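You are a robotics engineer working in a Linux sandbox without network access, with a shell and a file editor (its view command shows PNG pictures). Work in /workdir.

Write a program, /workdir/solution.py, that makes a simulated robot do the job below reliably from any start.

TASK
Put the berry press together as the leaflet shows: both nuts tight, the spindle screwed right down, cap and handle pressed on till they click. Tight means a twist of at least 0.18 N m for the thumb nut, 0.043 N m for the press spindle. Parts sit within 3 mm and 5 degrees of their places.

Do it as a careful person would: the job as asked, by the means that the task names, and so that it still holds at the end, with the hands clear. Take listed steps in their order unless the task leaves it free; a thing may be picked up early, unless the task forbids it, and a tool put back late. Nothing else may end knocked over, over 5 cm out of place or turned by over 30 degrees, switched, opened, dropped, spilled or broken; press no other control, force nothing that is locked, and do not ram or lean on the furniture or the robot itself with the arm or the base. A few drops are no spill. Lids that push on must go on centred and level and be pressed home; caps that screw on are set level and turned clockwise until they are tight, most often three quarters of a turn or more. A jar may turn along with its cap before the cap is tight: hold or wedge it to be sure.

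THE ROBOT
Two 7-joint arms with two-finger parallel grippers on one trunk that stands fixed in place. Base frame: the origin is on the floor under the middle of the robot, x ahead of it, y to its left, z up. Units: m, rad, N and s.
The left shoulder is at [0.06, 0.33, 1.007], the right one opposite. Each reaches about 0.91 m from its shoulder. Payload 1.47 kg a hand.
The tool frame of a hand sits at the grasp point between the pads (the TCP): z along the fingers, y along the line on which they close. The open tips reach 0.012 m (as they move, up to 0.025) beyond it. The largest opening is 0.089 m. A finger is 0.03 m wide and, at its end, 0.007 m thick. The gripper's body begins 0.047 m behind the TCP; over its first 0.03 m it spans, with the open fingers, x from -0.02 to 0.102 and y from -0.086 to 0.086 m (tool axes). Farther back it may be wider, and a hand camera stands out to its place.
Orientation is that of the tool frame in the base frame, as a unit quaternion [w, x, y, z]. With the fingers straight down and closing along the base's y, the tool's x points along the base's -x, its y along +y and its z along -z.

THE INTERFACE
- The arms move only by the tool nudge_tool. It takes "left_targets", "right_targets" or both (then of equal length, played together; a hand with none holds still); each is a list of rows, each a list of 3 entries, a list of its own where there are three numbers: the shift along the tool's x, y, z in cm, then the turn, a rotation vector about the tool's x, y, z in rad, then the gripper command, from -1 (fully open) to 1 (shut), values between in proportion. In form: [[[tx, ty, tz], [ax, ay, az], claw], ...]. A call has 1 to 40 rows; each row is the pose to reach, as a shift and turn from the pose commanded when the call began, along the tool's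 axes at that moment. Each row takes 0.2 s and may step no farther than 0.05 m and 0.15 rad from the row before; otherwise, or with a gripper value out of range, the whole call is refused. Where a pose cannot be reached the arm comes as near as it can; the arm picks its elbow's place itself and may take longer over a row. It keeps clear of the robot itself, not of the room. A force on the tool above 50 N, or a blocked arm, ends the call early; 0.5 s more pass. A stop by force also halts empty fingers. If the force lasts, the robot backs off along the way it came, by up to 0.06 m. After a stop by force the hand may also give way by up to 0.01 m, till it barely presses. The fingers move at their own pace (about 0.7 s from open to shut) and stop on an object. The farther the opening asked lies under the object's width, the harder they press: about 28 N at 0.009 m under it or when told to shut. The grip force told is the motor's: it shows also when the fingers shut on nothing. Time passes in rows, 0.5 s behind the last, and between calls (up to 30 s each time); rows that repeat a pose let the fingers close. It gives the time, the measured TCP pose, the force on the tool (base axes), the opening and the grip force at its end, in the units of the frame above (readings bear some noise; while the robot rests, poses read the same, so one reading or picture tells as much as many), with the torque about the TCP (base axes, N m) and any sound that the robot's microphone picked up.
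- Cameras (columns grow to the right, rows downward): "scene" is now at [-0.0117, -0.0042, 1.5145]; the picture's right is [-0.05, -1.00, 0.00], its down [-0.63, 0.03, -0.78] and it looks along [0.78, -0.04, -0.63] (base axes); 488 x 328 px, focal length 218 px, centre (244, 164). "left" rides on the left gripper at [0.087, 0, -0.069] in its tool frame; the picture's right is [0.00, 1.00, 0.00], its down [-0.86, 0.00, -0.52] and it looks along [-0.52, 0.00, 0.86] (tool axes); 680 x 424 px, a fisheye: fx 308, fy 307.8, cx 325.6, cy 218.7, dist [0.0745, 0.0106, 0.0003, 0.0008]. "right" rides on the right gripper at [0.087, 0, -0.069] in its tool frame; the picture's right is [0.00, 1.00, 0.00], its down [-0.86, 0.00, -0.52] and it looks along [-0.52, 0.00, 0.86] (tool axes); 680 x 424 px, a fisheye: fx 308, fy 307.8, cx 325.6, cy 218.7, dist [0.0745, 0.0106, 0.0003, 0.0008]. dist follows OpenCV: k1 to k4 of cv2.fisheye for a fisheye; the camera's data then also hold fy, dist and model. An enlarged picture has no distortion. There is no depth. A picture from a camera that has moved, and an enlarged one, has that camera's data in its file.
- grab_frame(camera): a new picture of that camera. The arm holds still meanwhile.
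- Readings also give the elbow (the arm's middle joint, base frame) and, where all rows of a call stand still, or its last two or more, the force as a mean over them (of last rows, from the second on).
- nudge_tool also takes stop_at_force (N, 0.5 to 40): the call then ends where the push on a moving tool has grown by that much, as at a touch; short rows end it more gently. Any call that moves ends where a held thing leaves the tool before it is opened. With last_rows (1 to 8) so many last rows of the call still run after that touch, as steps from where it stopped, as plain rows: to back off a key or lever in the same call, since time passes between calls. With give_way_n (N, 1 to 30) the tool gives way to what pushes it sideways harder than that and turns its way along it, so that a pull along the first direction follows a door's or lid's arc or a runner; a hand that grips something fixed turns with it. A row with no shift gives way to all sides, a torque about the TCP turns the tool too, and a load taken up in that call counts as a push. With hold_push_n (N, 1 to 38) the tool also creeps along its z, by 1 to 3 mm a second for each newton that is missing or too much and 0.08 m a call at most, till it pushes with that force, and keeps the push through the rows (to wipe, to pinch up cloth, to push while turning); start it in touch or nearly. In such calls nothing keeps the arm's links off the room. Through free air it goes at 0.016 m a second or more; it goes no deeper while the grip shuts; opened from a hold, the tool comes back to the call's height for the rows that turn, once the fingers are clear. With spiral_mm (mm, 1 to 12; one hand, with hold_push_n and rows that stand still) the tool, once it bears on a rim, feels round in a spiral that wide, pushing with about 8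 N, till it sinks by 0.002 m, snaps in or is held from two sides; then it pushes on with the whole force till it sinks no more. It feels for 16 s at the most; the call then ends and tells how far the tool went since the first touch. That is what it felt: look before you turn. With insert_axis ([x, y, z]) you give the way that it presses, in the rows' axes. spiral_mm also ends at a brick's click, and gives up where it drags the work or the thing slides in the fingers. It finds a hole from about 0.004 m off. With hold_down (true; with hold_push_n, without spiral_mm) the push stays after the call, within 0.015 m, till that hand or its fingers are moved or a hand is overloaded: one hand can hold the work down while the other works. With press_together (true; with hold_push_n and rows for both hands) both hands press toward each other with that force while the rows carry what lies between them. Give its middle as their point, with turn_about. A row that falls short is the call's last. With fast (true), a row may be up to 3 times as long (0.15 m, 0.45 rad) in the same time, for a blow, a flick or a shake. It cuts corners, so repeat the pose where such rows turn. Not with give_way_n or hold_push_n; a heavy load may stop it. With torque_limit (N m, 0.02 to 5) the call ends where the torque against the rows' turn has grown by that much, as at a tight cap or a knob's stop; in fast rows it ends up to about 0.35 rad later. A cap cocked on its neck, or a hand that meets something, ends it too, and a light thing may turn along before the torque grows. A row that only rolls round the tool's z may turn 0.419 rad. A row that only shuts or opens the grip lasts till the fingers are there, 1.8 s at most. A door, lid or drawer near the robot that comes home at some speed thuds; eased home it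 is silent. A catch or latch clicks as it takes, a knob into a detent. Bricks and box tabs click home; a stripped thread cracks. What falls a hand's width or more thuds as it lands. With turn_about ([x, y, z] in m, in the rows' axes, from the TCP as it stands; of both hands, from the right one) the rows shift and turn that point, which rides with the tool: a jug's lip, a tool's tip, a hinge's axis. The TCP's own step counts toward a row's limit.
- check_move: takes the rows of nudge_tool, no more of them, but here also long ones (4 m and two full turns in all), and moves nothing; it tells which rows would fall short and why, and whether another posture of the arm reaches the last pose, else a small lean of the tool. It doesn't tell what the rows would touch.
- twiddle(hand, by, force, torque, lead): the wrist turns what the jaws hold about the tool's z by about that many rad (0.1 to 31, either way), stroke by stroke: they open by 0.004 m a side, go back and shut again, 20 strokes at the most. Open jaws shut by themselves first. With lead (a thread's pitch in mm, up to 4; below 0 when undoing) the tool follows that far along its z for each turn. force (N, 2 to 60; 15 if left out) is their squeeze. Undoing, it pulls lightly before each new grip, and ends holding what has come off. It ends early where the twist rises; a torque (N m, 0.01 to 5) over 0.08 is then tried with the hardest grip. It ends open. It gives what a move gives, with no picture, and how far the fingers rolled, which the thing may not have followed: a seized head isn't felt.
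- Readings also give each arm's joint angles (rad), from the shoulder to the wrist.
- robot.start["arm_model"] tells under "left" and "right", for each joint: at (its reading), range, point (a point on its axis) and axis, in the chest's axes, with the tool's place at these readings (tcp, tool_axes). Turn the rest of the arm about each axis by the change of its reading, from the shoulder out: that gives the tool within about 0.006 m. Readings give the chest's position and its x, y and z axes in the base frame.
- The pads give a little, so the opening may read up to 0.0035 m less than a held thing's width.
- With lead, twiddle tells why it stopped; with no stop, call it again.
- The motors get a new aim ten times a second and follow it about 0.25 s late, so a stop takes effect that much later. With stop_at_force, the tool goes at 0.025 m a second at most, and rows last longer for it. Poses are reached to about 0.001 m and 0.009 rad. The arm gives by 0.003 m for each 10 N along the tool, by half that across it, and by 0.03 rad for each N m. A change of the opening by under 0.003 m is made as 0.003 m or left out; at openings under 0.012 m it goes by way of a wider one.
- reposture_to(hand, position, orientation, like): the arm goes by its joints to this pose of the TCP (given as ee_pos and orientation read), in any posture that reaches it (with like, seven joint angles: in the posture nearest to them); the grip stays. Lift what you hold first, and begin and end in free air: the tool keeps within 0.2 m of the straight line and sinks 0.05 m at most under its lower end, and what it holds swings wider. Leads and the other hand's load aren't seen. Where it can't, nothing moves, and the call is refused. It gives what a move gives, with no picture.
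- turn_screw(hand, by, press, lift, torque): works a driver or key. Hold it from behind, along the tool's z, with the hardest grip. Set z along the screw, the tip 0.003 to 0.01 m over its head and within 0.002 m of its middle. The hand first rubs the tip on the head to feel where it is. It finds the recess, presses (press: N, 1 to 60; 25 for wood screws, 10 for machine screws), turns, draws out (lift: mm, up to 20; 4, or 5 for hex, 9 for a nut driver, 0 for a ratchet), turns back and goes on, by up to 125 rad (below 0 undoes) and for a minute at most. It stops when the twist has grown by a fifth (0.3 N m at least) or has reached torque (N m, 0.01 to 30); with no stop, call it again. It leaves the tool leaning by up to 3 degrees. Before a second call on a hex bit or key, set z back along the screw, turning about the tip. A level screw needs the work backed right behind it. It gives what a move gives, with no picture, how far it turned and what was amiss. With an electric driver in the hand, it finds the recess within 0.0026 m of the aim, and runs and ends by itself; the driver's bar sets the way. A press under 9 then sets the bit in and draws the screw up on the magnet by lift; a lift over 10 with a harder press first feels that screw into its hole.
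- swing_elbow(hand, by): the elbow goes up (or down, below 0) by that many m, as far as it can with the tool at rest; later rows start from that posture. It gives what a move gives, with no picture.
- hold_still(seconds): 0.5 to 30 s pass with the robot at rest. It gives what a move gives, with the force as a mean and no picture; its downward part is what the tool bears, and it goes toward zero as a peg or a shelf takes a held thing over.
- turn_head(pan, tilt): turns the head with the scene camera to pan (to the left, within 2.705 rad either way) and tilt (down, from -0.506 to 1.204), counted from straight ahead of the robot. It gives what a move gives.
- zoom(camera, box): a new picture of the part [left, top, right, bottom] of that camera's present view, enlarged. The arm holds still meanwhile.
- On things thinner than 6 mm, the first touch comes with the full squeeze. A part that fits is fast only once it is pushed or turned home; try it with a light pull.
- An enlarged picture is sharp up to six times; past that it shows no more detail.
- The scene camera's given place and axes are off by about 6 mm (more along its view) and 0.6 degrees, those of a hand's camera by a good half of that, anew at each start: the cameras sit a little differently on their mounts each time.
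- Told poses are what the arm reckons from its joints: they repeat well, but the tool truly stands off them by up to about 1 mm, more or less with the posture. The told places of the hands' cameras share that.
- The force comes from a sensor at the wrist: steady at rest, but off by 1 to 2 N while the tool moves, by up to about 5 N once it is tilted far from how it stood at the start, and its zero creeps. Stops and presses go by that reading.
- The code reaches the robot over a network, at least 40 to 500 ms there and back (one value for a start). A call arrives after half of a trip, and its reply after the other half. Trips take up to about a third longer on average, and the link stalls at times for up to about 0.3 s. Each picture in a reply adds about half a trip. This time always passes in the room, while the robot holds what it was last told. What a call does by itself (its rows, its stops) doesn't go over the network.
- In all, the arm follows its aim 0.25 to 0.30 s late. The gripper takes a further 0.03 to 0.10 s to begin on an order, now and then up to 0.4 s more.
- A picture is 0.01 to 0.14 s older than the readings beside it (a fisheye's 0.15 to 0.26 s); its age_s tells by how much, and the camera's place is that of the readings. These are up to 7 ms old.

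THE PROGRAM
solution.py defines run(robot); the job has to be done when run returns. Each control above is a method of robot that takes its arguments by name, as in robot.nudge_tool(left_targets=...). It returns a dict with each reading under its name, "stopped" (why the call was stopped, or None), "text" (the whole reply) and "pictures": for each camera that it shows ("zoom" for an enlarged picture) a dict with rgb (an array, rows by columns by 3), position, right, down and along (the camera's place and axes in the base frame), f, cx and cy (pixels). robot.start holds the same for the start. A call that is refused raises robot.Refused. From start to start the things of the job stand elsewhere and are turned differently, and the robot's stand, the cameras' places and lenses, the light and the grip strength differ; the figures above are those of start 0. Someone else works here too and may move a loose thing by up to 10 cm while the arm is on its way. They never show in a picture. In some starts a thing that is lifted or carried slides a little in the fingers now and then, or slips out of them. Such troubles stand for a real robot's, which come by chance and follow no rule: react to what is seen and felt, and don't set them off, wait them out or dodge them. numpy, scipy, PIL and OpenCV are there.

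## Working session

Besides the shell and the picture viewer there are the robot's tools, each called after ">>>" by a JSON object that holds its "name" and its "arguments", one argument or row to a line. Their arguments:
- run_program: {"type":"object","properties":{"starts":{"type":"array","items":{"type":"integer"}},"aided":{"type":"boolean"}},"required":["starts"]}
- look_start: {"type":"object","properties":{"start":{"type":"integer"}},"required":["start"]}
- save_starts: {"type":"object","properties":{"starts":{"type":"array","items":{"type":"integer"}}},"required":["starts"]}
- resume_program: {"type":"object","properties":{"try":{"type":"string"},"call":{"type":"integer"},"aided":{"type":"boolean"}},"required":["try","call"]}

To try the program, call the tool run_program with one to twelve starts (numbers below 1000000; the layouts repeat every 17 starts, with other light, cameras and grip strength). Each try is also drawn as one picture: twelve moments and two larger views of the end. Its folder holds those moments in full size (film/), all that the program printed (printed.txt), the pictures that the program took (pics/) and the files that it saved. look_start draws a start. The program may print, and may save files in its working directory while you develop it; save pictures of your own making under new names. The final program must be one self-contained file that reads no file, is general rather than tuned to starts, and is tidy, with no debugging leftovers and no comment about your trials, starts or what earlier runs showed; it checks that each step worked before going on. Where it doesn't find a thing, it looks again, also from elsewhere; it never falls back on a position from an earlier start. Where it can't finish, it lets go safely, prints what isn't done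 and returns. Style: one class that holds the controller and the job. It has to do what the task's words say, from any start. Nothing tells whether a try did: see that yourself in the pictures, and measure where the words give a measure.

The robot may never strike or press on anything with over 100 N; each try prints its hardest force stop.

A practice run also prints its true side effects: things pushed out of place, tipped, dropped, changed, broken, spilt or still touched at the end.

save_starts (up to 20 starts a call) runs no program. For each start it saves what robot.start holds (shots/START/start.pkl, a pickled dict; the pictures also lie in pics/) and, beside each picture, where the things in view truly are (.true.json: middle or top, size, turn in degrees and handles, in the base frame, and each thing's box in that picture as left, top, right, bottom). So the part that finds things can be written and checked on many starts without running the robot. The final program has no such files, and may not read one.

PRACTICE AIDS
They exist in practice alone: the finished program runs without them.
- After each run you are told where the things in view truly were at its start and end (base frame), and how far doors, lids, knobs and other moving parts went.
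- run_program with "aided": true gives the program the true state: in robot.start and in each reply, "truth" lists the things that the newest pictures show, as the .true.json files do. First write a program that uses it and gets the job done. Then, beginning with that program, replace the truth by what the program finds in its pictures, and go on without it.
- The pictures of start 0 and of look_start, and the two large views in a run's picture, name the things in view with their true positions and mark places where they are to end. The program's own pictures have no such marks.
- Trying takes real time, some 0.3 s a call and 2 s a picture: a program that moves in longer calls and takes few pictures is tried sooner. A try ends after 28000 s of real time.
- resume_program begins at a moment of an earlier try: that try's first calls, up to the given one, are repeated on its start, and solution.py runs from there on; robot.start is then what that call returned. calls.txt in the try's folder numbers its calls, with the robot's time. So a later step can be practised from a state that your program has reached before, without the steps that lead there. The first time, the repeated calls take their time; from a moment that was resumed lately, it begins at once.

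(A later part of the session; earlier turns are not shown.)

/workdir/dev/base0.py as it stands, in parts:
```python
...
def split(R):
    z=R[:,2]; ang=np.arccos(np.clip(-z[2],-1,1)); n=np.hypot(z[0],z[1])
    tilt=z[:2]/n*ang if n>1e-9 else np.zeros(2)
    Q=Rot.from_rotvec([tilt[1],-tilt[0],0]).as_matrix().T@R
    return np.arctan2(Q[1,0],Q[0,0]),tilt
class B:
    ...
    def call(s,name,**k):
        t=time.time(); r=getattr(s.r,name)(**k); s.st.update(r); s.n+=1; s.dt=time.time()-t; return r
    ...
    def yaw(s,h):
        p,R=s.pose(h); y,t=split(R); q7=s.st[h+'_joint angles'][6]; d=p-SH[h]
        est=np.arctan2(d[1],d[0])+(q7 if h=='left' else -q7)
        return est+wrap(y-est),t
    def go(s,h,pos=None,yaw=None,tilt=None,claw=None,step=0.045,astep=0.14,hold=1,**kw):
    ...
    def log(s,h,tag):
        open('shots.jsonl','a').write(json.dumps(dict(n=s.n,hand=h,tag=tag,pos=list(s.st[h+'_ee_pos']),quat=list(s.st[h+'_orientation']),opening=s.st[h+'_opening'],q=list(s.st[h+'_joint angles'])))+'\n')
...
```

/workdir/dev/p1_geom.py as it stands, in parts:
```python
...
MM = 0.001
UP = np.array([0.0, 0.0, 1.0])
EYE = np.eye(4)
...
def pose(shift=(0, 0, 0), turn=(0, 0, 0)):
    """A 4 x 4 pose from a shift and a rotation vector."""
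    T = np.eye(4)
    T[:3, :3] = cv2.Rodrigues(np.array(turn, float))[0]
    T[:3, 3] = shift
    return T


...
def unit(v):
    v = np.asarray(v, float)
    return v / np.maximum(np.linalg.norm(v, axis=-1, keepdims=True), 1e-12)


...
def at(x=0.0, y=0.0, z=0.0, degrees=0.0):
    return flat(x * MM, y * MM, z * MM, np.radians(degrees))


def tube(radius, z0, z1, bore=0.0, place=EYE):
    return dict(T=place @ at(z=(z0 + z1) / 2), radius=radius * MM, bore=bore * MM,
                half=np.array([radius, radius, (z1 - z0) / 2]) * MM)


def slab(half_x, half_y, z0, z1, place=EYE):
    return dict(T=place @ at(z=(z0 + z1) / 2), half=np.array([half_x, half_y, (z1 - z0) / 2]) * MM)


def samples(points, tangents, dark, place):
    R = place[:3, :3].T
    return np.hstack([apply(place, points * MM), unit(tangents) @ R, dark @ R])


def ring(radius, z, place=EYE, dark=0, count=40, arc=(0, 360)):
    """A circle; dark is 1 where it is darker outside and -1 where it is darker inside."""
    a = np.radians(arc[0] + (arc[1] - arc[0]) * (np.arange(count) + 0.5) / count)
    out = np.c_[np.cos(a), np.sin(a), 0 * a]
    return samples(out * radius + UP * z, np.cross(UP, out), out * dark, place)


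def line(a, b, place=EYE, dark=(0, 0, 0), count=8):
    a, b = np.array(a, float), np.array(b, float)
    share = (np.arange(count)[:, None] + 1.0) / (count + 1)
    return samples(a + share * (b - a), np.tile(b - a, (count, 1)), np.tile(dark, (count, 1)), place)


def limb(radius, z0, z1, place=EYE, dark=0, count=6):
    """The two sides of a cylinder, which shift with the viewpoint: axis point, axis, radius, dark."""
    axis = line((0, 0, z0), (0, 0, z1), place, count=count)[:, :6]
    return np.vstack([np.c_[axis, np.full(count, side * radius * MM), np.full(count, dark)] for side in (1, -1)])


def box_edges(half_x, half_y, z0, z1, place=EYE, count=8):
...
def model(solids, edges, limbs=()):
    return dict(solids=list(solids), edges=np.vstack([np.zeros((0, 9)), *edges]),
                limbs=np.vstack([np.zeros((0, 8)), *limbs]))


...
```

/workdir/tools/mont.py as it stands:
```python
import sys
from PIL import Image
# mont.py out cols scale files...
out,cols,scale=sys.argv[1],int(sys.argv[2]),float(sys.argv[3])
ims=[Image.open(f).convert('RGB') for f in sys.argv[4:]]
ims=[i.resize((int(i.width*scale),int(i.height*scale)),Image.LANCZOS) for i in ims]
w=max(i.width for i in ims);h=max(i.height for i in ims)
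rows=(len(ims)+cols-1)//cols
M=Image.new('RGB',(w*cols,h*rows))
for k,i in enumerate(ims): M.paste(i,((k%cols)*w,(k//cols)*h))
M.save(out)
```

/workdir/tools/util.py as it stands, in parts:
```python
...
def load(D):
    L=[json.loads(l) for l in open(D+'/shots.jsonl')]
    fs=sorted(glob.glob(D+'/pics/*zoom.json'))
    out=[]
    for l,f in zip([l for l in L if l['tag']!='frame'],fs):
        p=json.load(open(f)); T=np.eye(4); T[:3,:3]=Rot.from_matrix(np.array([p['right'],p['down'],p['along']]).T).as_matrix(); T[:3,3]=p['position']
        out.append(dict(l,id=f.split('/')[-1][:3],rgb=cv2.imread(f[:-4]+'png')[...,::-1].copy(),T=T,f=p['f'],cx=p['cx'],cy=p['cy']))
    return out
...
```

```bash
cd /workdir; P=runs/005_start2/pics; python3 tools/mont.py v/a.png 4 0.55 $P/003_zoom.png $P/013_zoom.png $P/021_zoom.png $P/034_zoom.png $P/040_zoom.png $P/049_zoom.png $P/055_zoom.png $P/056_zoom.png $P/079_zoom.png $P/090_zoom.png $P/096_zoom.png $P/105_zoom.png
```

```text
(no output)
```

View /workdir/v/a.png

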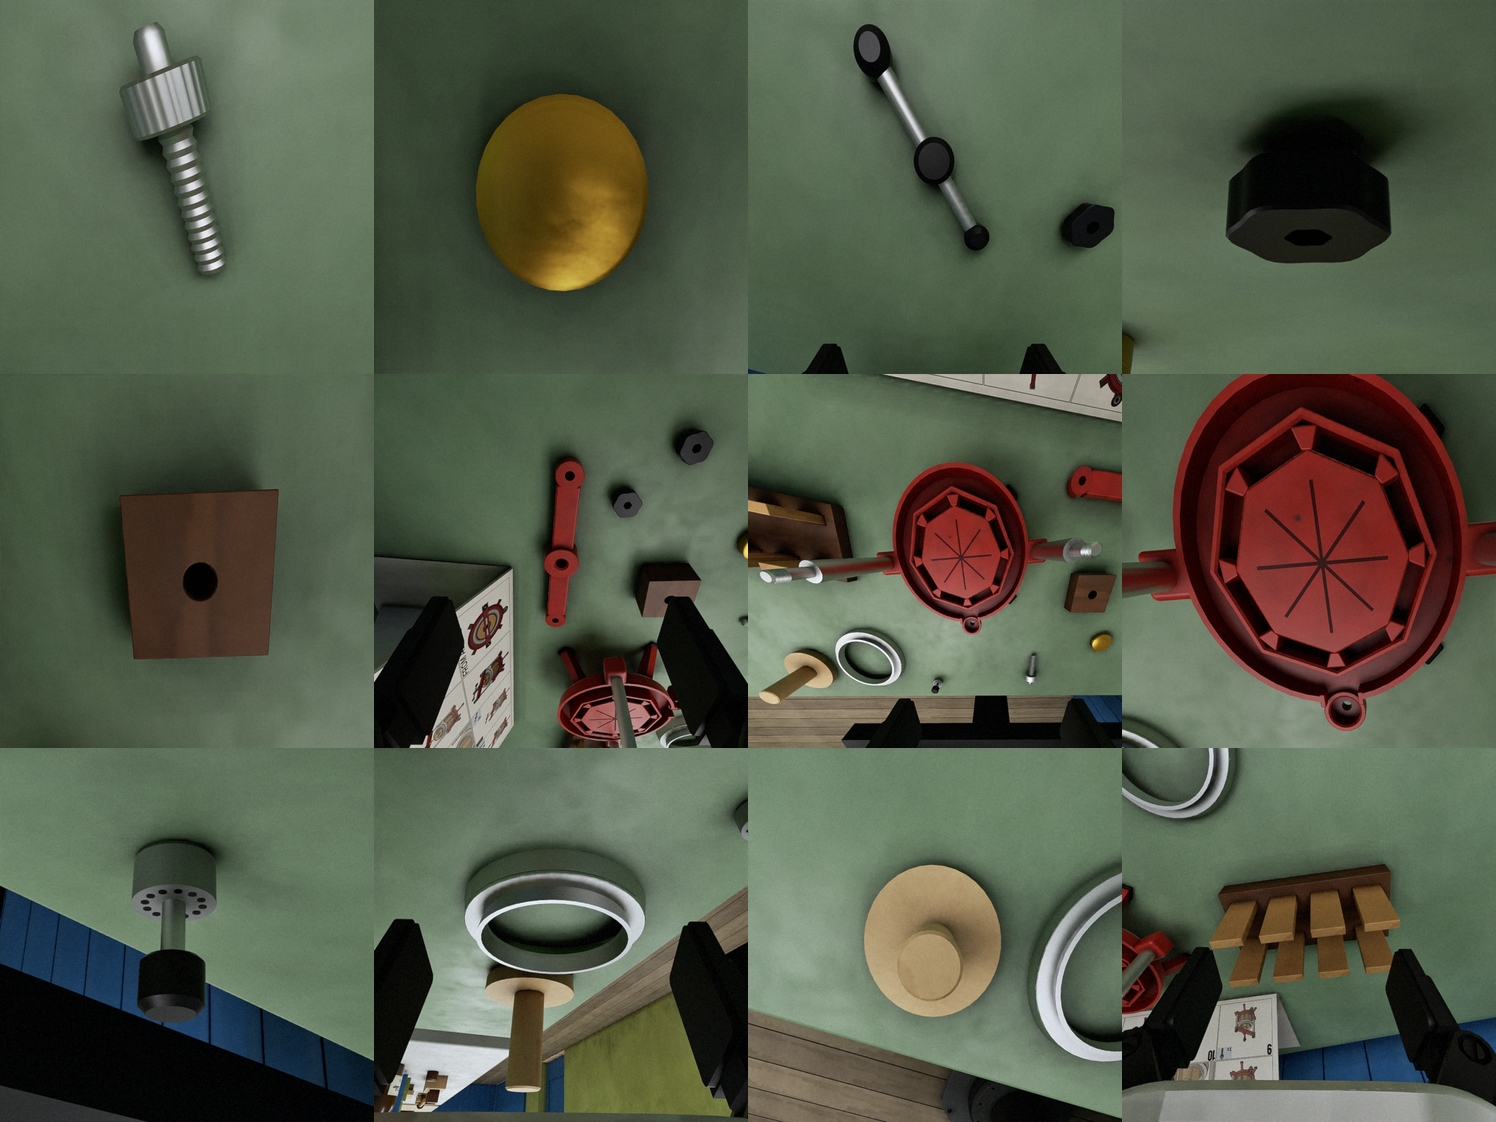

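View /workdir/v/all0.png

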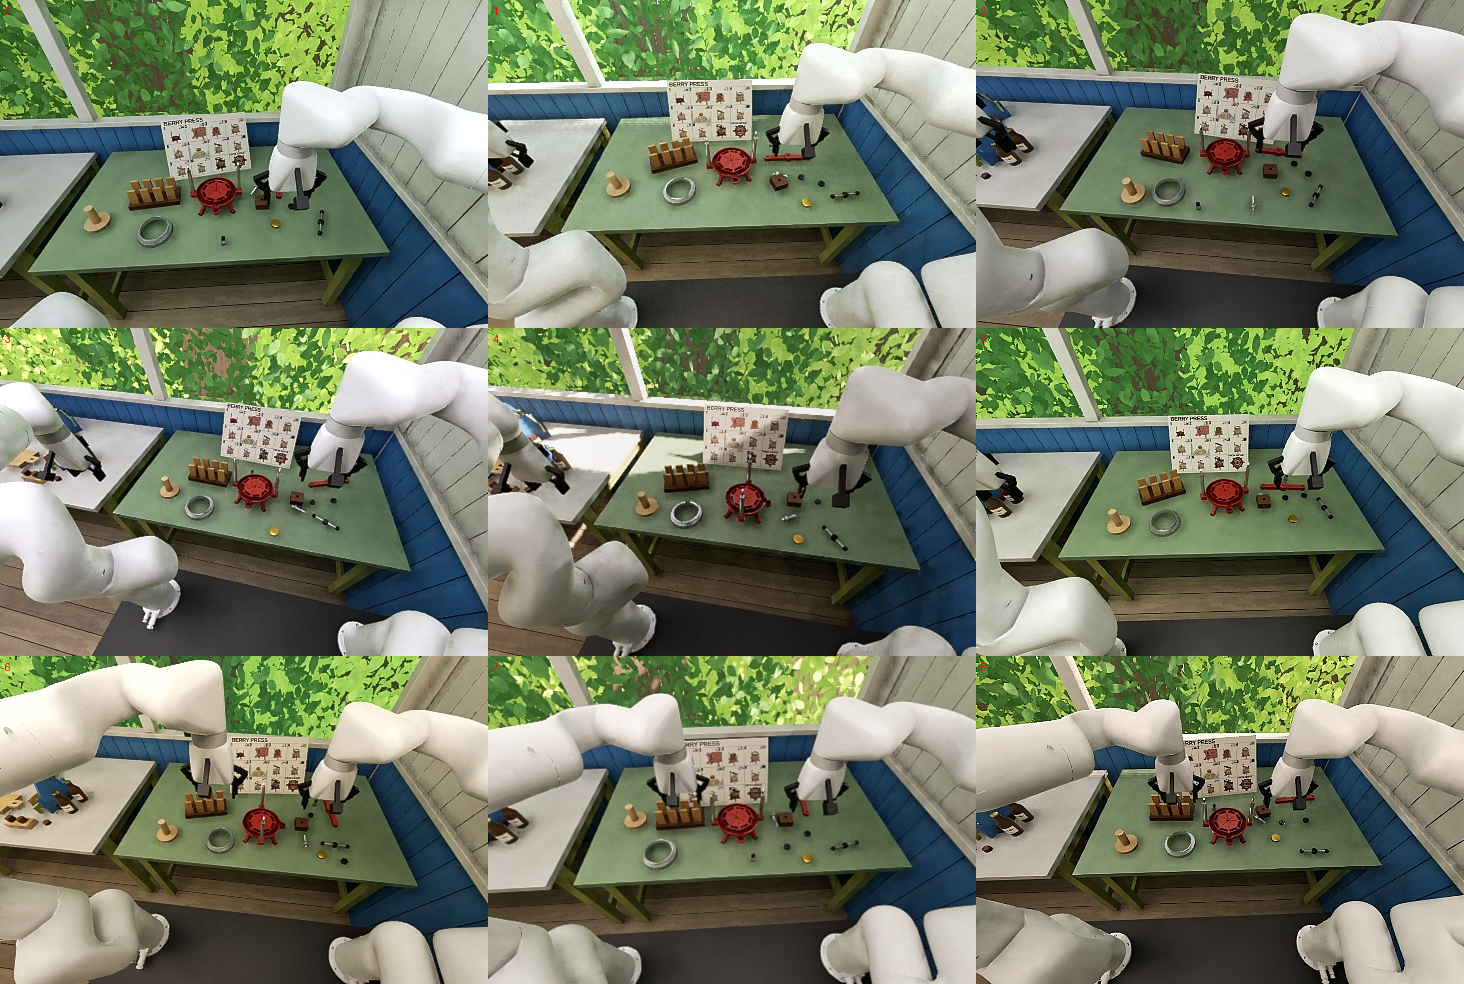

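```bash
cd /workdir; python3 - <<'E'
import json,glob
for s in range(17):
    th={}
    for f in glob.glob(f'shots/{s}/pics/*.true.json'):
        for t in json.load(open(f))['things']:
            c=t.get('centre') or t.get('middle') or t.get('top')
            th[(t['name'],round(c[0],2),round(c[1],2))]=t
    if s==0: print(list(th.values())[0])
    st=[k for k in th if 'stave' in k[0]]
    out=[]
    for k,t in sorted(th.items()):
        if 'stave' in k[0]: continue
        out.append('%s(%.2f,%.2f,%s)'%(k[0].split()[-1],k[1],k[2],round(t.get('turn',t.get('yaw',t.get('turn_deg',0))) or 0)))
    import numpy as np
    print(s,'rack',np.round(np.mean([k[1:] for k in st],0),2),len(st),' '.join(out))
E
```

```text
{'name': 'press pan', 'centre': [0.664, 0.081, 0.851], 'size': [0.228, 0.205, 0.222], 'yaw': -89.0, 'tilt': 0, 'foot_top_z': [0.74, 0.962], 'box': [-34, 263, 131, 421]}
0 rack [0.7  0.36] 8 hoop(0.53,0.32,83) pan(0.66,0.08,-89) ram(0.58,0.57,131) yoke(0.79,-0.21,178) sieve(0.46,0.05,-172) cap(0.53,-0.17,-107) nut(0.62,-0.25,-50) nut(0.80,-0.29,149)
1 rack [0.69 0.26] 8 hoop(0.51,0.20,-85) pan(0.61,-0.02,-82) ram(0.53,0.47,-126) yoke(0.69,-0.30,-90) sieve(0.78,-0.23,136) cap(0.43,-0.33,106) nut(0.52,-0.41,98) nut(0.56,-0.34,-101)
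2 rack [0.68 0.33] 8 hoop(0.46,0.26,-172) pan(0.64,0.04,-86) ram(0.43,0.40,0) yoke(0.73,-0.22,-96) sieve(0.39,0.12,73) cap(0.49,-0.23,-134) nut(0.60,-0.34,-164) nut(0.66,-0.29,-54)
3 rack [0.66 0.35] 8 hoop(0.45,0.33,8) pan(0.57,0.09,-98) ram(0.52,0.52,-104) yoke(0.74,-0.29,-69) sieve(0.72,0.13,44) cap(0.40,-0.03,-15) nut(0.59,-0.20,-91) nut(0.62,-0.30,-148)
4 rack [0.68 0.35] 8 hoop(0.50,0.30,74) pan(0.58,0.04,-2) ram(0.51,0.48,15) yoke(0.88,-0.30,-12) sieve(0.80,-0.37,168) cap(0.45,-0.18,-73) nut(0.66,-0.28,172) nut(0.74,-0.21,126)
5 rack [0.73 0.28] 8 hoop(0.54,0.23,89) pan(0.65,-0.04,-80) ram(0.53,0.43,113) yoke(0.75,-0.34,-93) sieve(0.81,-0.37,79) cap(0.55,-0.34,-148) nut(0.67,-0.33,170) nut(0.68,-0.43,90)
6 rack [0.65 0.27] 8 hoop(0.46,0.16,-176) pan(0.55,-0.03,2) ram(0.47,0.42,-39) yoke(0.72,-0.38,7) sieve(0.75,-0.31,178) cap(0.44,-0.30,32) nut(0.41,-0.39,140) nut(0.67,-0.28,-83)
7 rack [0.63 0.2 ] 8 hoop(0.45,0.27,20) pan(0.56,-0.05,-85) ram(0.64,0.41,-105) yoke(0.73,-0.38,-3) sieve(0.41,-0.10,-54) cap(0.40,-0.32,172) nut(0.45,-0.25,-139) nut(0.52,-0.35,41)
8 rack [0.67 0.2 ] 8 hoop(0.47,0.15,-85) pan(0.54,-0.07,-90) ram(0.48,0.39,-162) yoke(0.74,-0.45,96) sieve(0.68,-0.01,-4) cap(0.49,-0.29,41) nut(0.58,-0.34,131) nut(0.59,-0.46,-13)
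9 rack [0.63 0.34] 8 hoop(0.47,0.32,2) pan(0.58,0.06,176) ram(0.46,0.50,-43) yoke(0.68,-0.23,-97) sieve(0.76,-0.18,159) cap(0.41,-0.15,-144) nut(0.57,-0.25,-102) nut(0.67,-0.41,131)
10 rack [0.6  0.36] 8 hoop(0.42,0.13,-89) pan(0.62,0.09,-3) ram(0.43,0.32,-47) yoke(0.83,-0.25,11) sieve(0.66,-0.36,-104) cap(0.46,-0.16,-57) nut(0.57,-0.37,-170) nut(0.62,-0.21,-48)
11 rack [0.71 0.28] 8 hoop(0.54,0.26,-107) pan(0.62,0.03,-90) ram(0.62,0.51,-82) yoke(0.49,-0.23,74) sieve(0.78,-0.05,69) cap(0.62,-0.24,-20) nut(0.75,-0.26,132) nut(0.87,-0.24,4)
12 rack [0.73 0.26] 8 hoop(0.49,0.21,159) pan(0.69,-0.04,-92) ram(0.68,0.49,78) yoke(0.71,-0.42,-91) sieve(0.49,-0.38,32) cap(0.49,-0.26,152) nut(0.57,-0.34,121) nut(0.57,-0.27,153)
13 rack [0.71 0.32] 8 hoop(0.48,0.24,-91) pan(0.68,0.04,-83) ram(0.54,0.41,-1) yoke(0.74,-0.32,-97) sieve(0.56,-0.44,-35) cap(0.44,-0.28,-82) nut(0.54,-0.33,-152) nut(0.61,-0.33,101)
14 rack [0.74 0.29] 8 hoop(0.55,0.34,-124) pan(0.61,0.04,6) ram(0.76,0.50,178) yoke(0.91,-0.23,-7) sieve(0.51,-0.10,-161) cap(0.55,-0.20,99) nut(0.63,-0.25,-25) nut(0.80,-0.15,-83)
15 rack [0.68 0.27] 8 hoop(0.48,0.21,-93) pan(0.58,-0.01,91) ram(0.44,0.36,118) yoke(0.70,-0.36,81) sieve(0.38,0.08,161) cap(0.47,-0.20,-133) nut(0.58,-0.32,-117) nut(0.61,-0.39,139)
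16 rack [0.65 0.23] 8 hoop(0.48,0.23,-148) pan(0.59,-0.03,-84) ram(0.46,0.42,153) yoke(0.69,-0.29,-87) sieve(0.75,-0.15,-46) cap(0.42,-0.23,-144) nut(0.45,-0.39,-31) nut(0.59,-0.35,4)
```

```bash
cd /workdir; python3 - <<'E'
import pickle,numpy as np,json,glob
s=pickle.load(open('shots/0/start.pkl','rb'))
print([k for k in s])
for h in('left','right'):
    m=s['arm_model'][h]
    print(m.keys() if isinstance(m,dict) else type(m))
    for k,v in m.items(): print(k,v)
for st in range(17):
    th={}
    for f in glob.glob(f'shots/{st}/pics/*.true.json'):
        for t in json.load(open(f))['things']:
            if 'stave' in t['name']: th[tuple(t['centre'])]=t
    D=sorted(round(float(np.hypot(c[0]-.06,c[1]-.33)),3) for c in th); print(st,D[-5:],sorted(set(t['tilt'] for t in th.values())))
E
cat dev/e5.py; tail -12 runs/007_start16/printed.txt | cut -c1-260
```

```text
['stopped', 'text', 't', 'left_ee_pos', 'left_orientation', 'left_ft_force', 'left_torque', 'left_opening', 'left_grip_force', 'left_joint angles', 'left_elbow', 'right_ee_pos', 'right_orientation', 'right_ft_force', 'right_torque', 'right_opening', 'right_grip_force', 'right_joint angles', 'right_elbow', 'chest position', 'chest axes', 'head pan, tilt', 'pictures', 'arm_model']
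dict_keys(['at', 'range', 'point', 'axis', 'slides', 'tcp', 'tool_axes'])
at [-1.0081, -0.26896, 0.12008, 2.08549, 0.03281, 1.32296, 2.24257]
range [[-3.05433, 3.05433], [-2.02458, 2.05949], [-3.05433, 3.05433], [-0.05236, 3.15905], [-3.05433, 3.05433], [-1.65806, 3.10669], [-3.05433, 3.05433]]
point [[0.06, 0.33, 0.0], [0.06, 0.33, 0.0], [0.0185, 0.2641, 0.2825], [0.0506, 0.3033, 0.2963], [0.2707, 0.5768, 0.2875], [0.2707, 0.5768, 0.2875], [0.318, 0.6363, 0.1906]]
axis [[0.0, 0.0, -1.0], [-0.8458, 0.5334, 0.0], [0.1417, 0.2248, -0.964], [-0.7781, 0.6273, 0.0319], [-0.6025, -0.7597, 0.2449], [-0.7835, 0.6214, 0.0], [-0.0003, -0.0004, 1.0]]
slides [False, False, False, False, False, False, False]
tcp [0.318, 0.6364, 0.0408]
tool_axes [[-1.0, -0.0012, -0.0003], [-0.0012, 1.0, 0.0004], [0.0003, 0.0004, -1.0]]
dict_keys(['at', 'range', 'point', 'axis', 'slides', 'tcp', 'tool_axes'])
at [1.03463, -0.41905, -0.37036, 2.06263, -0.148, 1.47253, -2.43107]
range [[-3.05433, 3.05433], [-2.02458, 2.05949], [-3.05433, 3.05433], [-0.05236, 3.15905], [-3.05433, 3.05433], [-1.65806, 3.10669], [-3.05433, 3.05433]]
point [[0.06, -0.33, 0.0], [0.06, -0.33, 0.0], [-0.0009, -0.4325, 0.2677], [0.0383, -0.4038, 0.2876], [0.3103, -0.1859, 0.3306], [0.3103, -0.1859, 0.3306], [0.368, -0.1363, 0.2336]]
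axis [[0.0, 0.0, 1.0], [-0.8597, 0.5108, 0.0], [-0.2078, -0.3498, 0.9135], [-0.6325, 0.7605, 0.1473], [0.7559, 0.6475, -0.0972], [-0.6505, 0.7595, 0.0006], [0.0004, 0.001, -1.0]]
slides [False, False, False, False, False, False, False]
tcp [0.3681, -0.1362, 0.0838]
tool_axes [[-1.0, 0.0024, -0.0004], [0.0024, 1.0, 0.001], [0.0004, 0.001, -1.0]]
0 [0.624, 0.674, 0.675, 0.676, 0.683] [0]
1 [0.635, 0.644, 0.652, 0.673, 0.697] [0]
2 [0.614, 0.643, 0.649, 0.657, 0.671] [0]
3 [0.58, 0.628, 0.629, 0.631, 0.639] [0]
4 [0.618, 0.64, 0.648, 0.659, 0.675] [0]
5 [0.671, 0.686, 0.689, 0.711, 0.737] [0]
6 [0.597, 0.602, 0.614, 0.63, 0.651] [0]
7 [0.584, 0.602, 0.61, 0.623, 0.639] [0]
8 [0.608, 0.64, 0.644, 0.652, 0.665] [0]
9 [0.559, 0.595, 0.598, 0.605, 0.617] [0]
10 [0.536, 0.548, 0.558, 0.572, 0.59] [0]
11 [0.628, 0.68, 0.682, 0.683, 0.687] [0]
12 [0.677, 0.679, 0.693, 0.711, 0.73] [0]
13 [0.633, 0.672, 0.674, 0.681, 0.691] [0]
14 [0.654, 0.707, 0.708, 0.709, 0.713] [0]
15 [0.625, 0.634, 0.645, 0.661, 0.68] [0]
16 [0.577, 0.626, 0.628, 0.63, 0.636] [0]
def run(robot):
    b=B(robot)
    C=np.array([0.6043,-0.0262]); a=np.radians(-84); u=np.array([np.cos(a),np.sin(a)])
    b.go('left',[0.45,0.25,1.1],1.675,(0,0),claw=0.2)
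    b.go('right',[*(C+u*0.1007),1.02],a,(0,0),claw=0.2)
    b.go('left',[*(C-u*0.1007),1.02],1.675,(0,0))
    b.go('right',[*(C+u*0.1007),0.925],step=0.02)
    b.go('left',[*(C-u*0.1007),0.925],step=0.02)
    def both(d,n,claw,**kw):
        k={}
        for h in SH:
            p,R=b.pose(h); k[h+'_targets']=[[list(R.T@np.array(d)*100*(i+1)/n),[0,0,0],claw] for i in range(n)]; b.claw[h]=claw
        r=b.call('nudge_tool',**k,**kw); r2=b.call('hold_still',seconds=0.5)
        print('BOTH',r['stopped'],[(b.st[h+'_ee_pos'],b.st[h+'_ft_force'],b.st[h+'_torque'],b.st[h+'_opening'],b.st[h+'_grip_force']) for h in SH])
    both([0,0,0],4,1)
    both([0,0,0.015],5,1)
    b.call('grab_frame',camera='scene')
    both([-0.09,0.0,0],10,1)
    both([0,0,-0.015],8,1)
    both([0,0,0],4,0.2)
    both([0,0,0.1],4,0.2)
48 right go [ 0.5028 -0.0677  0.825 ] -1.073 [0. 0.] err [ 9.1571 -1.3872  5.    ] [-0.0016 -0.0223 -0.025 ] q [ 1.159  0.424 -0.672  2.021  0.347  0.794  1.386] F [16.7, 1.3, 1.6] op 0.0032 t 77.0 dt 2.6 []
REL torque [0.03, -0.36, -0.6]
stopped stopped in row 5 (right hand): the held thing left the tool; the commanded pose is now the measured one
49 right go [ 0.4778 -0.0677  0.825 ] -1.073 [0. 0.] err [ 1.0571  0.3128 -2.8   ] [-0.0021  0.0199  0.0162] q [ 1.19   0.37  -0.66   2.1    0.33   0.791  1.381] F [0.8, -0.1, 1.5] op 0.0 t 78.7 dt 1.8 []
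REL torque [0.05, 0.03, -0.01]
50 right go [ 0.4528 -0.0677  0.825 ] -1.073 [0. 0.] err [-0.3429 -0.4872  0.2   ] [-0.0024  0.0038 -0.0033] q [ 1.262  0.284 -0.686  2.206  0.267  0.737  1.473] F [0.0, 0.1, -0.3] op 0.0 t 81.0 dt 1.9 []
REL torque [-0.02, 0.01, 0.0]
51 right go [ 0.4278 -0.0677  0.825 ] -1.073 [0. 0.] err [0.1571 0.2128 0.    ] [-0.0031 -0.0052  0.0056] q [ 1.316  0.209 -0.698  2.292  0.202  0.695  1.543] F [0.3, 0.2, -0.2] op 0.0 t 83.1 dt 1.4 []
REL torque [-0.04, 0.05, -0.01]
52 right go [ 0.428  -0.0675  0.825 ] -1.068 [ 0.0052 -0.0031] err [ 0.1 -0.1 -0.1] [ 0.0089 -0.0006  0.    ] q [ 1.312  0.206 -0.695  2.297  0.209  0.688  1.534] F [0.0, 0.1, 0.0] op 0.0109 t 85.0 dt 1.2 []
53 right go [ 0.4278 -0.0677  1.05  ] -1.073 [0. 0.] err [0.5571 0.9128 0.1   ] [-0.0069  0.0041 -0.0044] q [ 1.307 -0.108 -0.649  1.894 -0.07   1.342  1.756] F [0.1, -0.1, -0.3] op 0.0109 t 87.3 dt 1.6 []
54 SHOT pan right [ 49.  13. 444. 260.] 1.24 times; it has an f, cx and cy of its own 382.7 506.1 495.6 (680, 680, 3) dt 1.3
```

>>> {"name": "save_starts", "arguments": {
  "starts": [17,34,29,46]
}}

```text
shots/17: start.pkl, pics/000_scene.true.json, pics/000_right.true.json, pics/000_left.true.json
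shots/34: start.pkl, pics/000_scene.true.json, pics/000_right.true.json, pics/000_left.true.json
shots/29: start.pkl, pics/000_scene.true.json, pics/000_right.true.json, pics/000_left.true.json
shots/46: start.pkl, pics/000_scene.true.json, pics/000_right.true.json, pics/000_left.true.json
```

```bash
cd /workdir; python3 - <<'E'
import json,glob
for s in (0,17,34,12,29,46):
    th={}
    for f in glob.glob(f'shots/{s}/pics/*.true.json'):
        for t in json.load(open(f))['things']:
            th[(t['name'],*t['centre'][:2])]=t
    print(s,' '.join('%s(%.3f,%.3f,%s)'%(k[0].split()[-1],k[1],k[2],round(t['yaw'])) for k,t in sorted(th.items()) if 'stave' not in k[0]))
E
grep -n " go " runs/007_start16/printed.txt | tail -14 | head -8 | cut -c1-250; cat dev/e4.py | head -40
```

```text
0 hoop(0.527,0.323,83) pan(0.664,0.081,-89) ram(0.580,0.571,131) yoke(0.785,-0.210,178) sieve(0.461,0.048,-172) cap(0.534,-0.166,-107) nut(0.617,-0.248,-50) nut(0.800,-0.286,149)
17 hoop(0.527,0.323,83) pan(0.664,0.081,-89) ram(0.580,0.571,131) yoke(0.785,-0.210,178) sieve(0.461,0.048,-172) cap(0.534,-0.166,-107) nut(0.617,-0.248,-50) nut(0.800,-0.286,149)
34 hoop(0.527,0.323,83) pan(0.664,0.081,-89) ram(0.580,0.571,131) yoke(0.785,-0.210,178) sieve(0.461,0.048,-172) cap(0.534,-0.166,-107) nut(0.617,-0.248,-50) nut(0.800,-0.286,149)
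12 hoop(0.494,0.207,159) pan(0.691,-0.044,-92) ram(0.679,0.489,78) yoke(0.709,-0.424,-91) sieve(0.494,-0.381,32) cap(0.486,-0.262,152) nut(0.572,-0.266,153) nut(0.573,-0.337,121)
29 hoop(0.494,0.207,159) pan(0.691,-0.044,-92) ram(0.679,0.489,78) yoke(0.709,-0.424,-91) sieve(0.494,-0.381,32) cap(0.486,-0.262,152) nut(0.572,-0.266,153) nut(0.573,-0.337,121)
46 hoop(0.494,0.207,159) pan(0.691,-0.044,-92) ram(0.679,0.489,78) yoke(0.709,-0.424,-91) sieve(0.494,-0.381,32) cap(0.486,-0.262,152) nut(0.572,-0.266,153) nut(0.573,-0.337,121)
1:2 left go [0.35 0.45 1.1 ] 2.8 [0. 0.] err [ 0.1  0.1 -0.3] [-0.0023 -0.0016 -0.0002] q [-0.819 -0.581  0.295  2.159  0.164  1.543  2.225] F [0.0, 0.0, 0.1] op 0.0887 t 10.5 dt 1.2 []
2:3 right go [ 0.5  -0.1   1.05] 0.3 [0. 0.] err [-0.1  0.1 -0.1] [-0.0006  0.004   0.001 ] q [ 1.038  0.072 -0.581  1.73   0.042  1.354  0.15 ] F [0.1, -0.1, -0.2] op 0.0887 t 15.8 dt 3.7 []
41:42 right go [ 0.5278 -0.0677  1.05  ] -1.073 [0. 0.] err [0.0571 0.5128 0.4   ] [ 0.0017 -0.001   0.0001] q [ 1.157  0.258 -0.756  1.555  0.178  1.396  1.461] F [-0.2, 0.1, 0.0] op 0.0116 t 66.9 dt 2.0 []
42:43 right go [ 0.5278 -0.0677  0.845 ] -1.073 [0. 0.] err [ 0.4571 -1.3872 -0.5   ] [ 0.0017 -0.001   0.0011] q [ 1.115  0.452 -0.668  1.929  0.358  0.88   1.335] F [0.1, 0.0, 0.1] op 0.0116 t 69.4 dt 1.7 []
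44:45 right go [ 0.5278 -0.0677  0.825 ] -1.073 [0. 0.] err [ 0.6571 -0.0872 -0.1   ] [ 0.0017 -0.001   0.0011] q [ 1.098  0.487 -0.644  1.937  0.387  0.84   1.319] F [0.0, 0.1, 0.2] op 0.0116 t 72.1 dt 1.4 []
45:46 right go [ 0.5285 -0.0678  0.8249] -1.072 [0.001  0.0017] err [0.5 0.3 0.3] [ 0.0031 -0.0065 -0.0045] q [ 1.1    0.485 -0.646  1.941  0.389  0.833  1.323] F [1.5, 0.9, -0.1] op 0.0044 t 74.1 dt 1.7 []
47:48 right go [ 0.5028 -0.0677  0.825 ] -1.073 [0. 0.] err [ 9.1571 -1.3872  5.    ] [-0.0016 -0.0223 -0.025 ] q [ 1.159  0.424 -0.672  2.021  0.347  0.794  1.386] F [16.7, 1.3, 1.6] op 0.0032 t 77.0 dt 2.6 []
50:49 right go [ 0.4778 -0.0677  0.825 ] -1.073 [0. 0.] err [ 1.0571  0.3128 -2.8   ] [-0.0021  0.0199  0.0162] q [ 1.19   0.37  -0.66   2.1    0.33   0.791  1.381] F [0.8, -0.1, 1.5] op 0.0 t 78.7 dt 1.8 []
def run(robot):
    b=B(robot); h='right'
    b.go('left',[0.35,0.45,1.1],2.8,(0,0))
    b.go(h,[0.50,-0.1,1.05],0.3,(0,0))
    p0,R0=b.pose(h); c=np.zeros(3); 
    def rel(d,n=1,extra=0,turn=(0,0,0)):
        nonlocal c
        d=np.array(d,float); c=c+d
        rows=[[list(d*(i+1)/n/10),list(np.array(turn)*(i+1)/n),-1] for i in range(n)]; rows+=[rows[-1]]*extra
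        b.call('nudge_tool',right_targets=rows); p,R=b.pose(h)
        e=R0.T@(p-p0)*1000-c
        print('REL',d,n,extra,'err',e.round(2),(Rot.from_matrix(R0.T@R).as_rotvec()*1000).round(0),b.st['t'])
    def still(t):
        b.call('hold_still',seconds=t); p,R=b.pose(h); print('REL still',(R0.T@(p-p0)*1000-c).round(2),(Rot.from_matrix(R0.T@R).as_rotvec()*1000).round(0))
    still(0.5); still(2); rel([0,0,0]); rel([0,0,0],1,3)
    for i in range(4): rel([0.2,0,0])
    for i in range(4): rel([-0.2,0,0])
    for i in range(3): rel([0,0.5,0])
    for i in range(3): rel([0,-0.5,0])
    for i in range(3): rel([0,0,2])
    rel([0,0,30],2); still(0.5); rel([0,0,-30],2,2); still(0.5)
    rel([40,0,0],1); still(0.5); still(1); rel([-40,0,0],4); still(.5); rel([0,0,0]); rel([0,80,0],2,1); still(.5); rel([0,-80,0],2,1); still(.5)
    for i in range(3):
        p=b.call('grab_frame',camera=h)['pictures'][h]; print('REL cam',p['position'],p['along'],b.st['right_ee_pos'])
    # pinch the rim and pull
    C=np.array([0.6043,-0.0262]); a=np.radians(-84-90+45+22.5); u=np.array([np.cos(a),np.sin(a)]); a=np.radians(-84-90+22.5); u=np.array([np.cos(a),np.sin(a)])
    P=C+u*0.087; yaw=a+np.pi/2
    yaw=wrap(yaw)
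    b.go(h,[*P,1.05],yaw,(0,0),claw=0.75)
    b.go(h,[*P,0.845],yaw,(0,0),step=0.03); b.shot(h,[*P,0.81],0.04,'rim')
    b.go(h,[*P,0.825],yaw,(0,0),step=0.004,stop_at_force=4)
    b.go(h,claw=1,hold=3); b.shot(h,[*P,0.81],0.04,'rim')
    for k in range(1,5):
        b.go(h,[P[0]-0.025*k,P[1],0.825],yaw,(0,0),step=0.005); print('REL torque',b.st['right_torque'])
    b.go(h,claw=0.75,hold=3)
    b.go(h,[P[0]-0.1,P[1],1.05],yaw,(0,0))
    b.shot(h,[0.5,-0.03,0.81],0.14,'pan')
```

```bash
cd /workdir; df -h . | tail -1; du -sh runs; cat > dev/p2_parts.py <<'E'


# ---------------------------------------------------------------- the parts
# Each part stands on z = 0 of its own frame, the way up that it has in the finished press.

POST, SPOUT, SLOT = 100.7, 100.0, 54.8
FLOOR, SHOULDER, STUD = 72.5, 189.4, 221.4
RACK_SLOTS = [at(x, y, 6) for x in (-30.1, 30.1) for y in (-78.15, -26.05, 26.05, 78.15)]


def pan_model():
    solids = [tube(88.9, 50, 68.5, 84.8, paint="red"), tube(85, 40, 54, paint="red"), tube(64, 54, 70, paint="red"),
              tube(15.9, 38, 58.4, 12.8, at(0, -SPOUT), paint="red")]
    edges = [ring(88.9, 68.5, arc=(-78, 258), count=90), ring(84.8, 68.5, arc=(-78, 258), dark=-1, count=90),
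             ring(15.9, 58.4, at(0, -SPOUT), arc=(150, 390)), ring(12.8, 58.4, at(0, -SPOUT), dark=-1)]
    limbs = []
    for k in range(8):
        edges += [line((5, side, FLOOR), (39, side, FLOOR), at(degrees=45 * k), dark=(0, -side, 0)) for side in (1, -1)]
        wall = at(degrees=22.5 + 45 * k)
        edges += [line((64.3, -24, FLOOR - 0.3), (64.3, 24, FLOOR - 0.3), wall, dark=(1, 0, 0)),
                  line((49.1, -16, FLOOR), (49.1, 16, FLOOR), wall, dark=(1, 0, 0))]
    for post in at(POST), at(-POST):
        solids += [tube(8, 70, SHOULDER, 0, post, paint="steel"), tube(4, SHOULDER, STUD, 0, post, paint="steel"),
                   slab(13, 12, 48, 68, post, paint="red")]
        edges += [ring(8, SHOULDER, post, dark=1, count=24), ring(3, STUD, post, count=16)]
        limbs += [limb(3.9, 192, 220, post, count=10), limb(8, 80, 185, post, count=10)]
    solids += [slab(22, 9, 0, 45, at(degrees=45 + 90 * k) @ at(100)) for k in range(4)]
    return model(solids, edges, limbs)


def rack_model():
    return model([slab(50.2, 107.6, 0, 27, paint="walnut")], box_edges(50.2, 107.6, 0, 27, count=14))


def block_model():
    return model([slab(30, 30, 0, 34, paint="walnut")], box_edges(30, 30, 0, 34) + [ring(7.1, 34, dark=-1, count=24)])


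def sieve_model():
    solids = [tube(11, 0, 12.7, paint="steel"), tube(3, 12.7, 28.4, paint="steel"), tube(8, 28.4, 38.9, paint="black"),
              tube(6, 38.9, 41, paint="black")]
    return model(solids, [ring(11, 0), ring(11, 12.7), ring(8, 28.4), ring(8, 38.9), ring(6, 41, count=24)],
                 [limb(11, 0, 12.7), limb(3, 12.7, 28.4), limb(8, 28.4, 38.9, dark=-1)])


def stave_model():
    return model([slab(5, 17, 0, 95, paint="oak")], box_edges(5, 17, 0, 95))


def hoop_model():
    solids = [tube(68.5, 0, 14, 62.5, paint="steel"), tube(66.7, 14, 16.8, 50.5, paint="steel"),
              tube(53, 16.8, 29.2, 50.5, paint="steel")]
    return model(solids, [ring(70, 0, count=80), ring(66.7, 16.8, count=80), ring(53, 29.2, count=80),
                          ring(50.5, 29.2, count=80)])


def ram_model():
    return model([tube(47.75, 0, 17.8, paint="oak"), tube(16.3, 17.8, 101, paint="oak")],
                 [ring(47.75, 0, count=60), ring(47.75, 17.8, count=60), ring(16.3, 17.8), ring(15.1, 102)],
                 [limb(47.75, 0, 17.8, count=4), limb(16.3, 17.8, 100, count=16)])


def cap_model():
    return model([tube(19.55, 0, 11.75, paint="brass")], [ring(19.55, 0), ring(19.55, 11.75)], [limb(19.55, 0, 11.75)])


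def yoke_model():
    solids = [slab(32, 11.8, 0, 18.6, at(side * 52), paint="red") for side in (1, -1)] + [tube(20, 0, 24.4, paint="red")]
    edges = [ring(20, 24.4), ring(20, 0), ring(6.4, 26, dark=-1, count=30)]
    for end in at(degrees=0), at(degrees=180):
        solids += [tube(13.8, 0, 19.5, 0, end @ at(100.5), paint="red")]
        edges += [ring(13.8, z, end @ at(100.5), arc=(-115, 115), count=24) for z in (0, 19.5)]
        edges += [ring(4.55, 19.5, end @ at(100.5), dark=-1, count=24)]
        edges += [line((20, y, z), (88, y, z), end, count=14) for y in (11.8, -11.8) for z in (0, 18.6)]
    return model(solids, edges)


def nut_model():
    a = np.radians(np.arange(0, 360, 6))
    rim = np.c_[np.cos(a), np.sin(a), 0 * a] * (14.25 + 0.71 * np.cos(6 * a))[:, None]
    along = np.roll(rim, -1, 0) - np.roll(rim, 1, 0)
    edges = [samples(rim + UP * z, along, -unit(rim), EYE) for z in (6, 16.2)]
    return model([tube(13.6, 6, 16.2, paint="black"), tube(8.8, 0, 6, paint="black")],
                 edges + [ring(4.1, 17, count=16), ring(8.8, 0, count=16)], [limb(14.4, 6, 16.2, dark=-1, count=4)])


def spindle_model():
    solids = [tube(5.5, 0, 48.1, paint="steel"), tube(12.5, 48.1, 62.1, paint="steel"), tube(4.8, 62.1, 72.1, paint="steel")]
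    return model(solids, [ring(12.5, 48.1), ring(12.5, 62.1), ring(3.8, 72.1, count=16), ring(4.5, 0, count=16)],
                 [limb(5.6, 2, 46, count=20), limb(12.5, 48.1, 62.1), limb(4.8, 62.1, 71)])


def handle_model():
    solids = [tube(12, 0, 14.6, paint="black"), tube(9.1, 14.6, 17.5, paint="black")]
    edges, limbs = [ring(12, 0, dark=-1), ring(12, 14.6), ring(9.1, 17.5, count=24)], [limb(12, 0, 14.6, dark=-1)]
    for end in at(degrees=0), at(degrees=180):
        bar, knob = end @ pose((0, 0, 9.5 * MM), (0, np.pi / 2, 0)), end @ at(55)
        solids += [tube(4.2, 12, 47, 0, bar, paint="steel"), tube(8.9, 5.8, 13.5, 0, knob, paint="black"),
                   tube(5, 1, 18, 0, knob, paint="black")]
        edges += [ring(8.9, z, knob, dark=-1, count=24) for z in (5.8, 13.5)]
        limbs += [limb(4.2, 13, 46, bar, count=10), limb(8.9, 5.8, 13.5, knob, dark=-1, count=3)]
    return model(solids, edges, limbs)


MODELS = dict(pan=pan_model(), rack=rack_model(), block=block_model(), sieve=sieve_model(), stave=stave_model(),
              hoop=hoop_model(), ram=ram_model(), cap=cap_model(), yoke=yoke_model(), nut=nut_model(),
              spindle=spindle_model(), handle=handle_model())
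E
python3 - <<'E'
import re
s=open('/workdir/dev/p1_geom.py').read()
s=s.replace('''def tube(radius, z0, z1, bore=0.0, place=EYE):
    return dict(T=place @ at(z=(z0 + z1) / 2), radius=radius * MM, bore=bore * MM,
                half=np.array([radius, radius, (z1 - z0) / 2]) * MM)


def slab(half_x, half_y, z0, z1, place=EYE):
    return dict(T=place @ at(z=(z0 + z1) / 2), half=np.array([half_x, half_y, (z1 - z0) / 2]) * MM)
''','''def slab(half_x, half_y, z0, z1, place=EYE, paint=None):
    return dict(T=place @ at(z=(z0 + z1) / 2), half=np.array([half_x, half_y, (z1 - z0) / 2]) * MM, paint=paint)


def tube(radius, z0, z1, bore=0.0, place=EYE, paint=None):
    return dict(slab(radius, radius, z0, z1, place, paint), radius=radius * MM, bore=bore * MM)
''')
open('/workdir/dev/p1_geom.py','w').write(s)
E
cat > dev/e6.py <<'E'
def run(robot):
    b=B(robot)
    for h,s in(('left',1),('right',-1)):
        y,t=b.yaw(h)
        b.go(h,[0.42,s*0.47,1.10],0.0,(0,0),claw=-1)
    def sz(box):
        r=b.call('zoom',camera='scene',box=box); open('shots.jsonl','a').write(json.dumps(dict(n=b.n,hand='scene',tag='scene'))+'\n')
    b.call('turn_head',pan=0.0,tilt=0.8)
    sz([122,60,366,224])
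    for h,s in(('left',1),('right',-1)):
        for y in (0.46,0.14):
            b.go(h,[0.66,s*y,1.09],0.0,(0.25,0))
            r=b.call('zoom',camera=h,box=[86,0,566,424]); b.log(h,'survey'); p=r['pictures']['zoom']; print(p['f'],p['cx'],p['cy'])
        if h=='right':
            r=b.call('check_move',right_targets=[[[0,0,10],[0,0,0],-1],[[30,0,10],[0,0,1.0],-1],[[0,0,10],[0,0,3.0],-1]]); print({k:v for k,v in r.items()})
            r=b.call('check_move',right_targets=[[[0,0,10],[0,0,0],-1]]); print({k:v for k,v in r.items()})
        else: b.go(h,[0.42,s*0.47,1.10],0.0,(0,0))
E
cat dev/base0.py dev/e6.py > solution.py
```

```text
/dev/vda        252G  1.6G   80G   2% /
107M	runs
```

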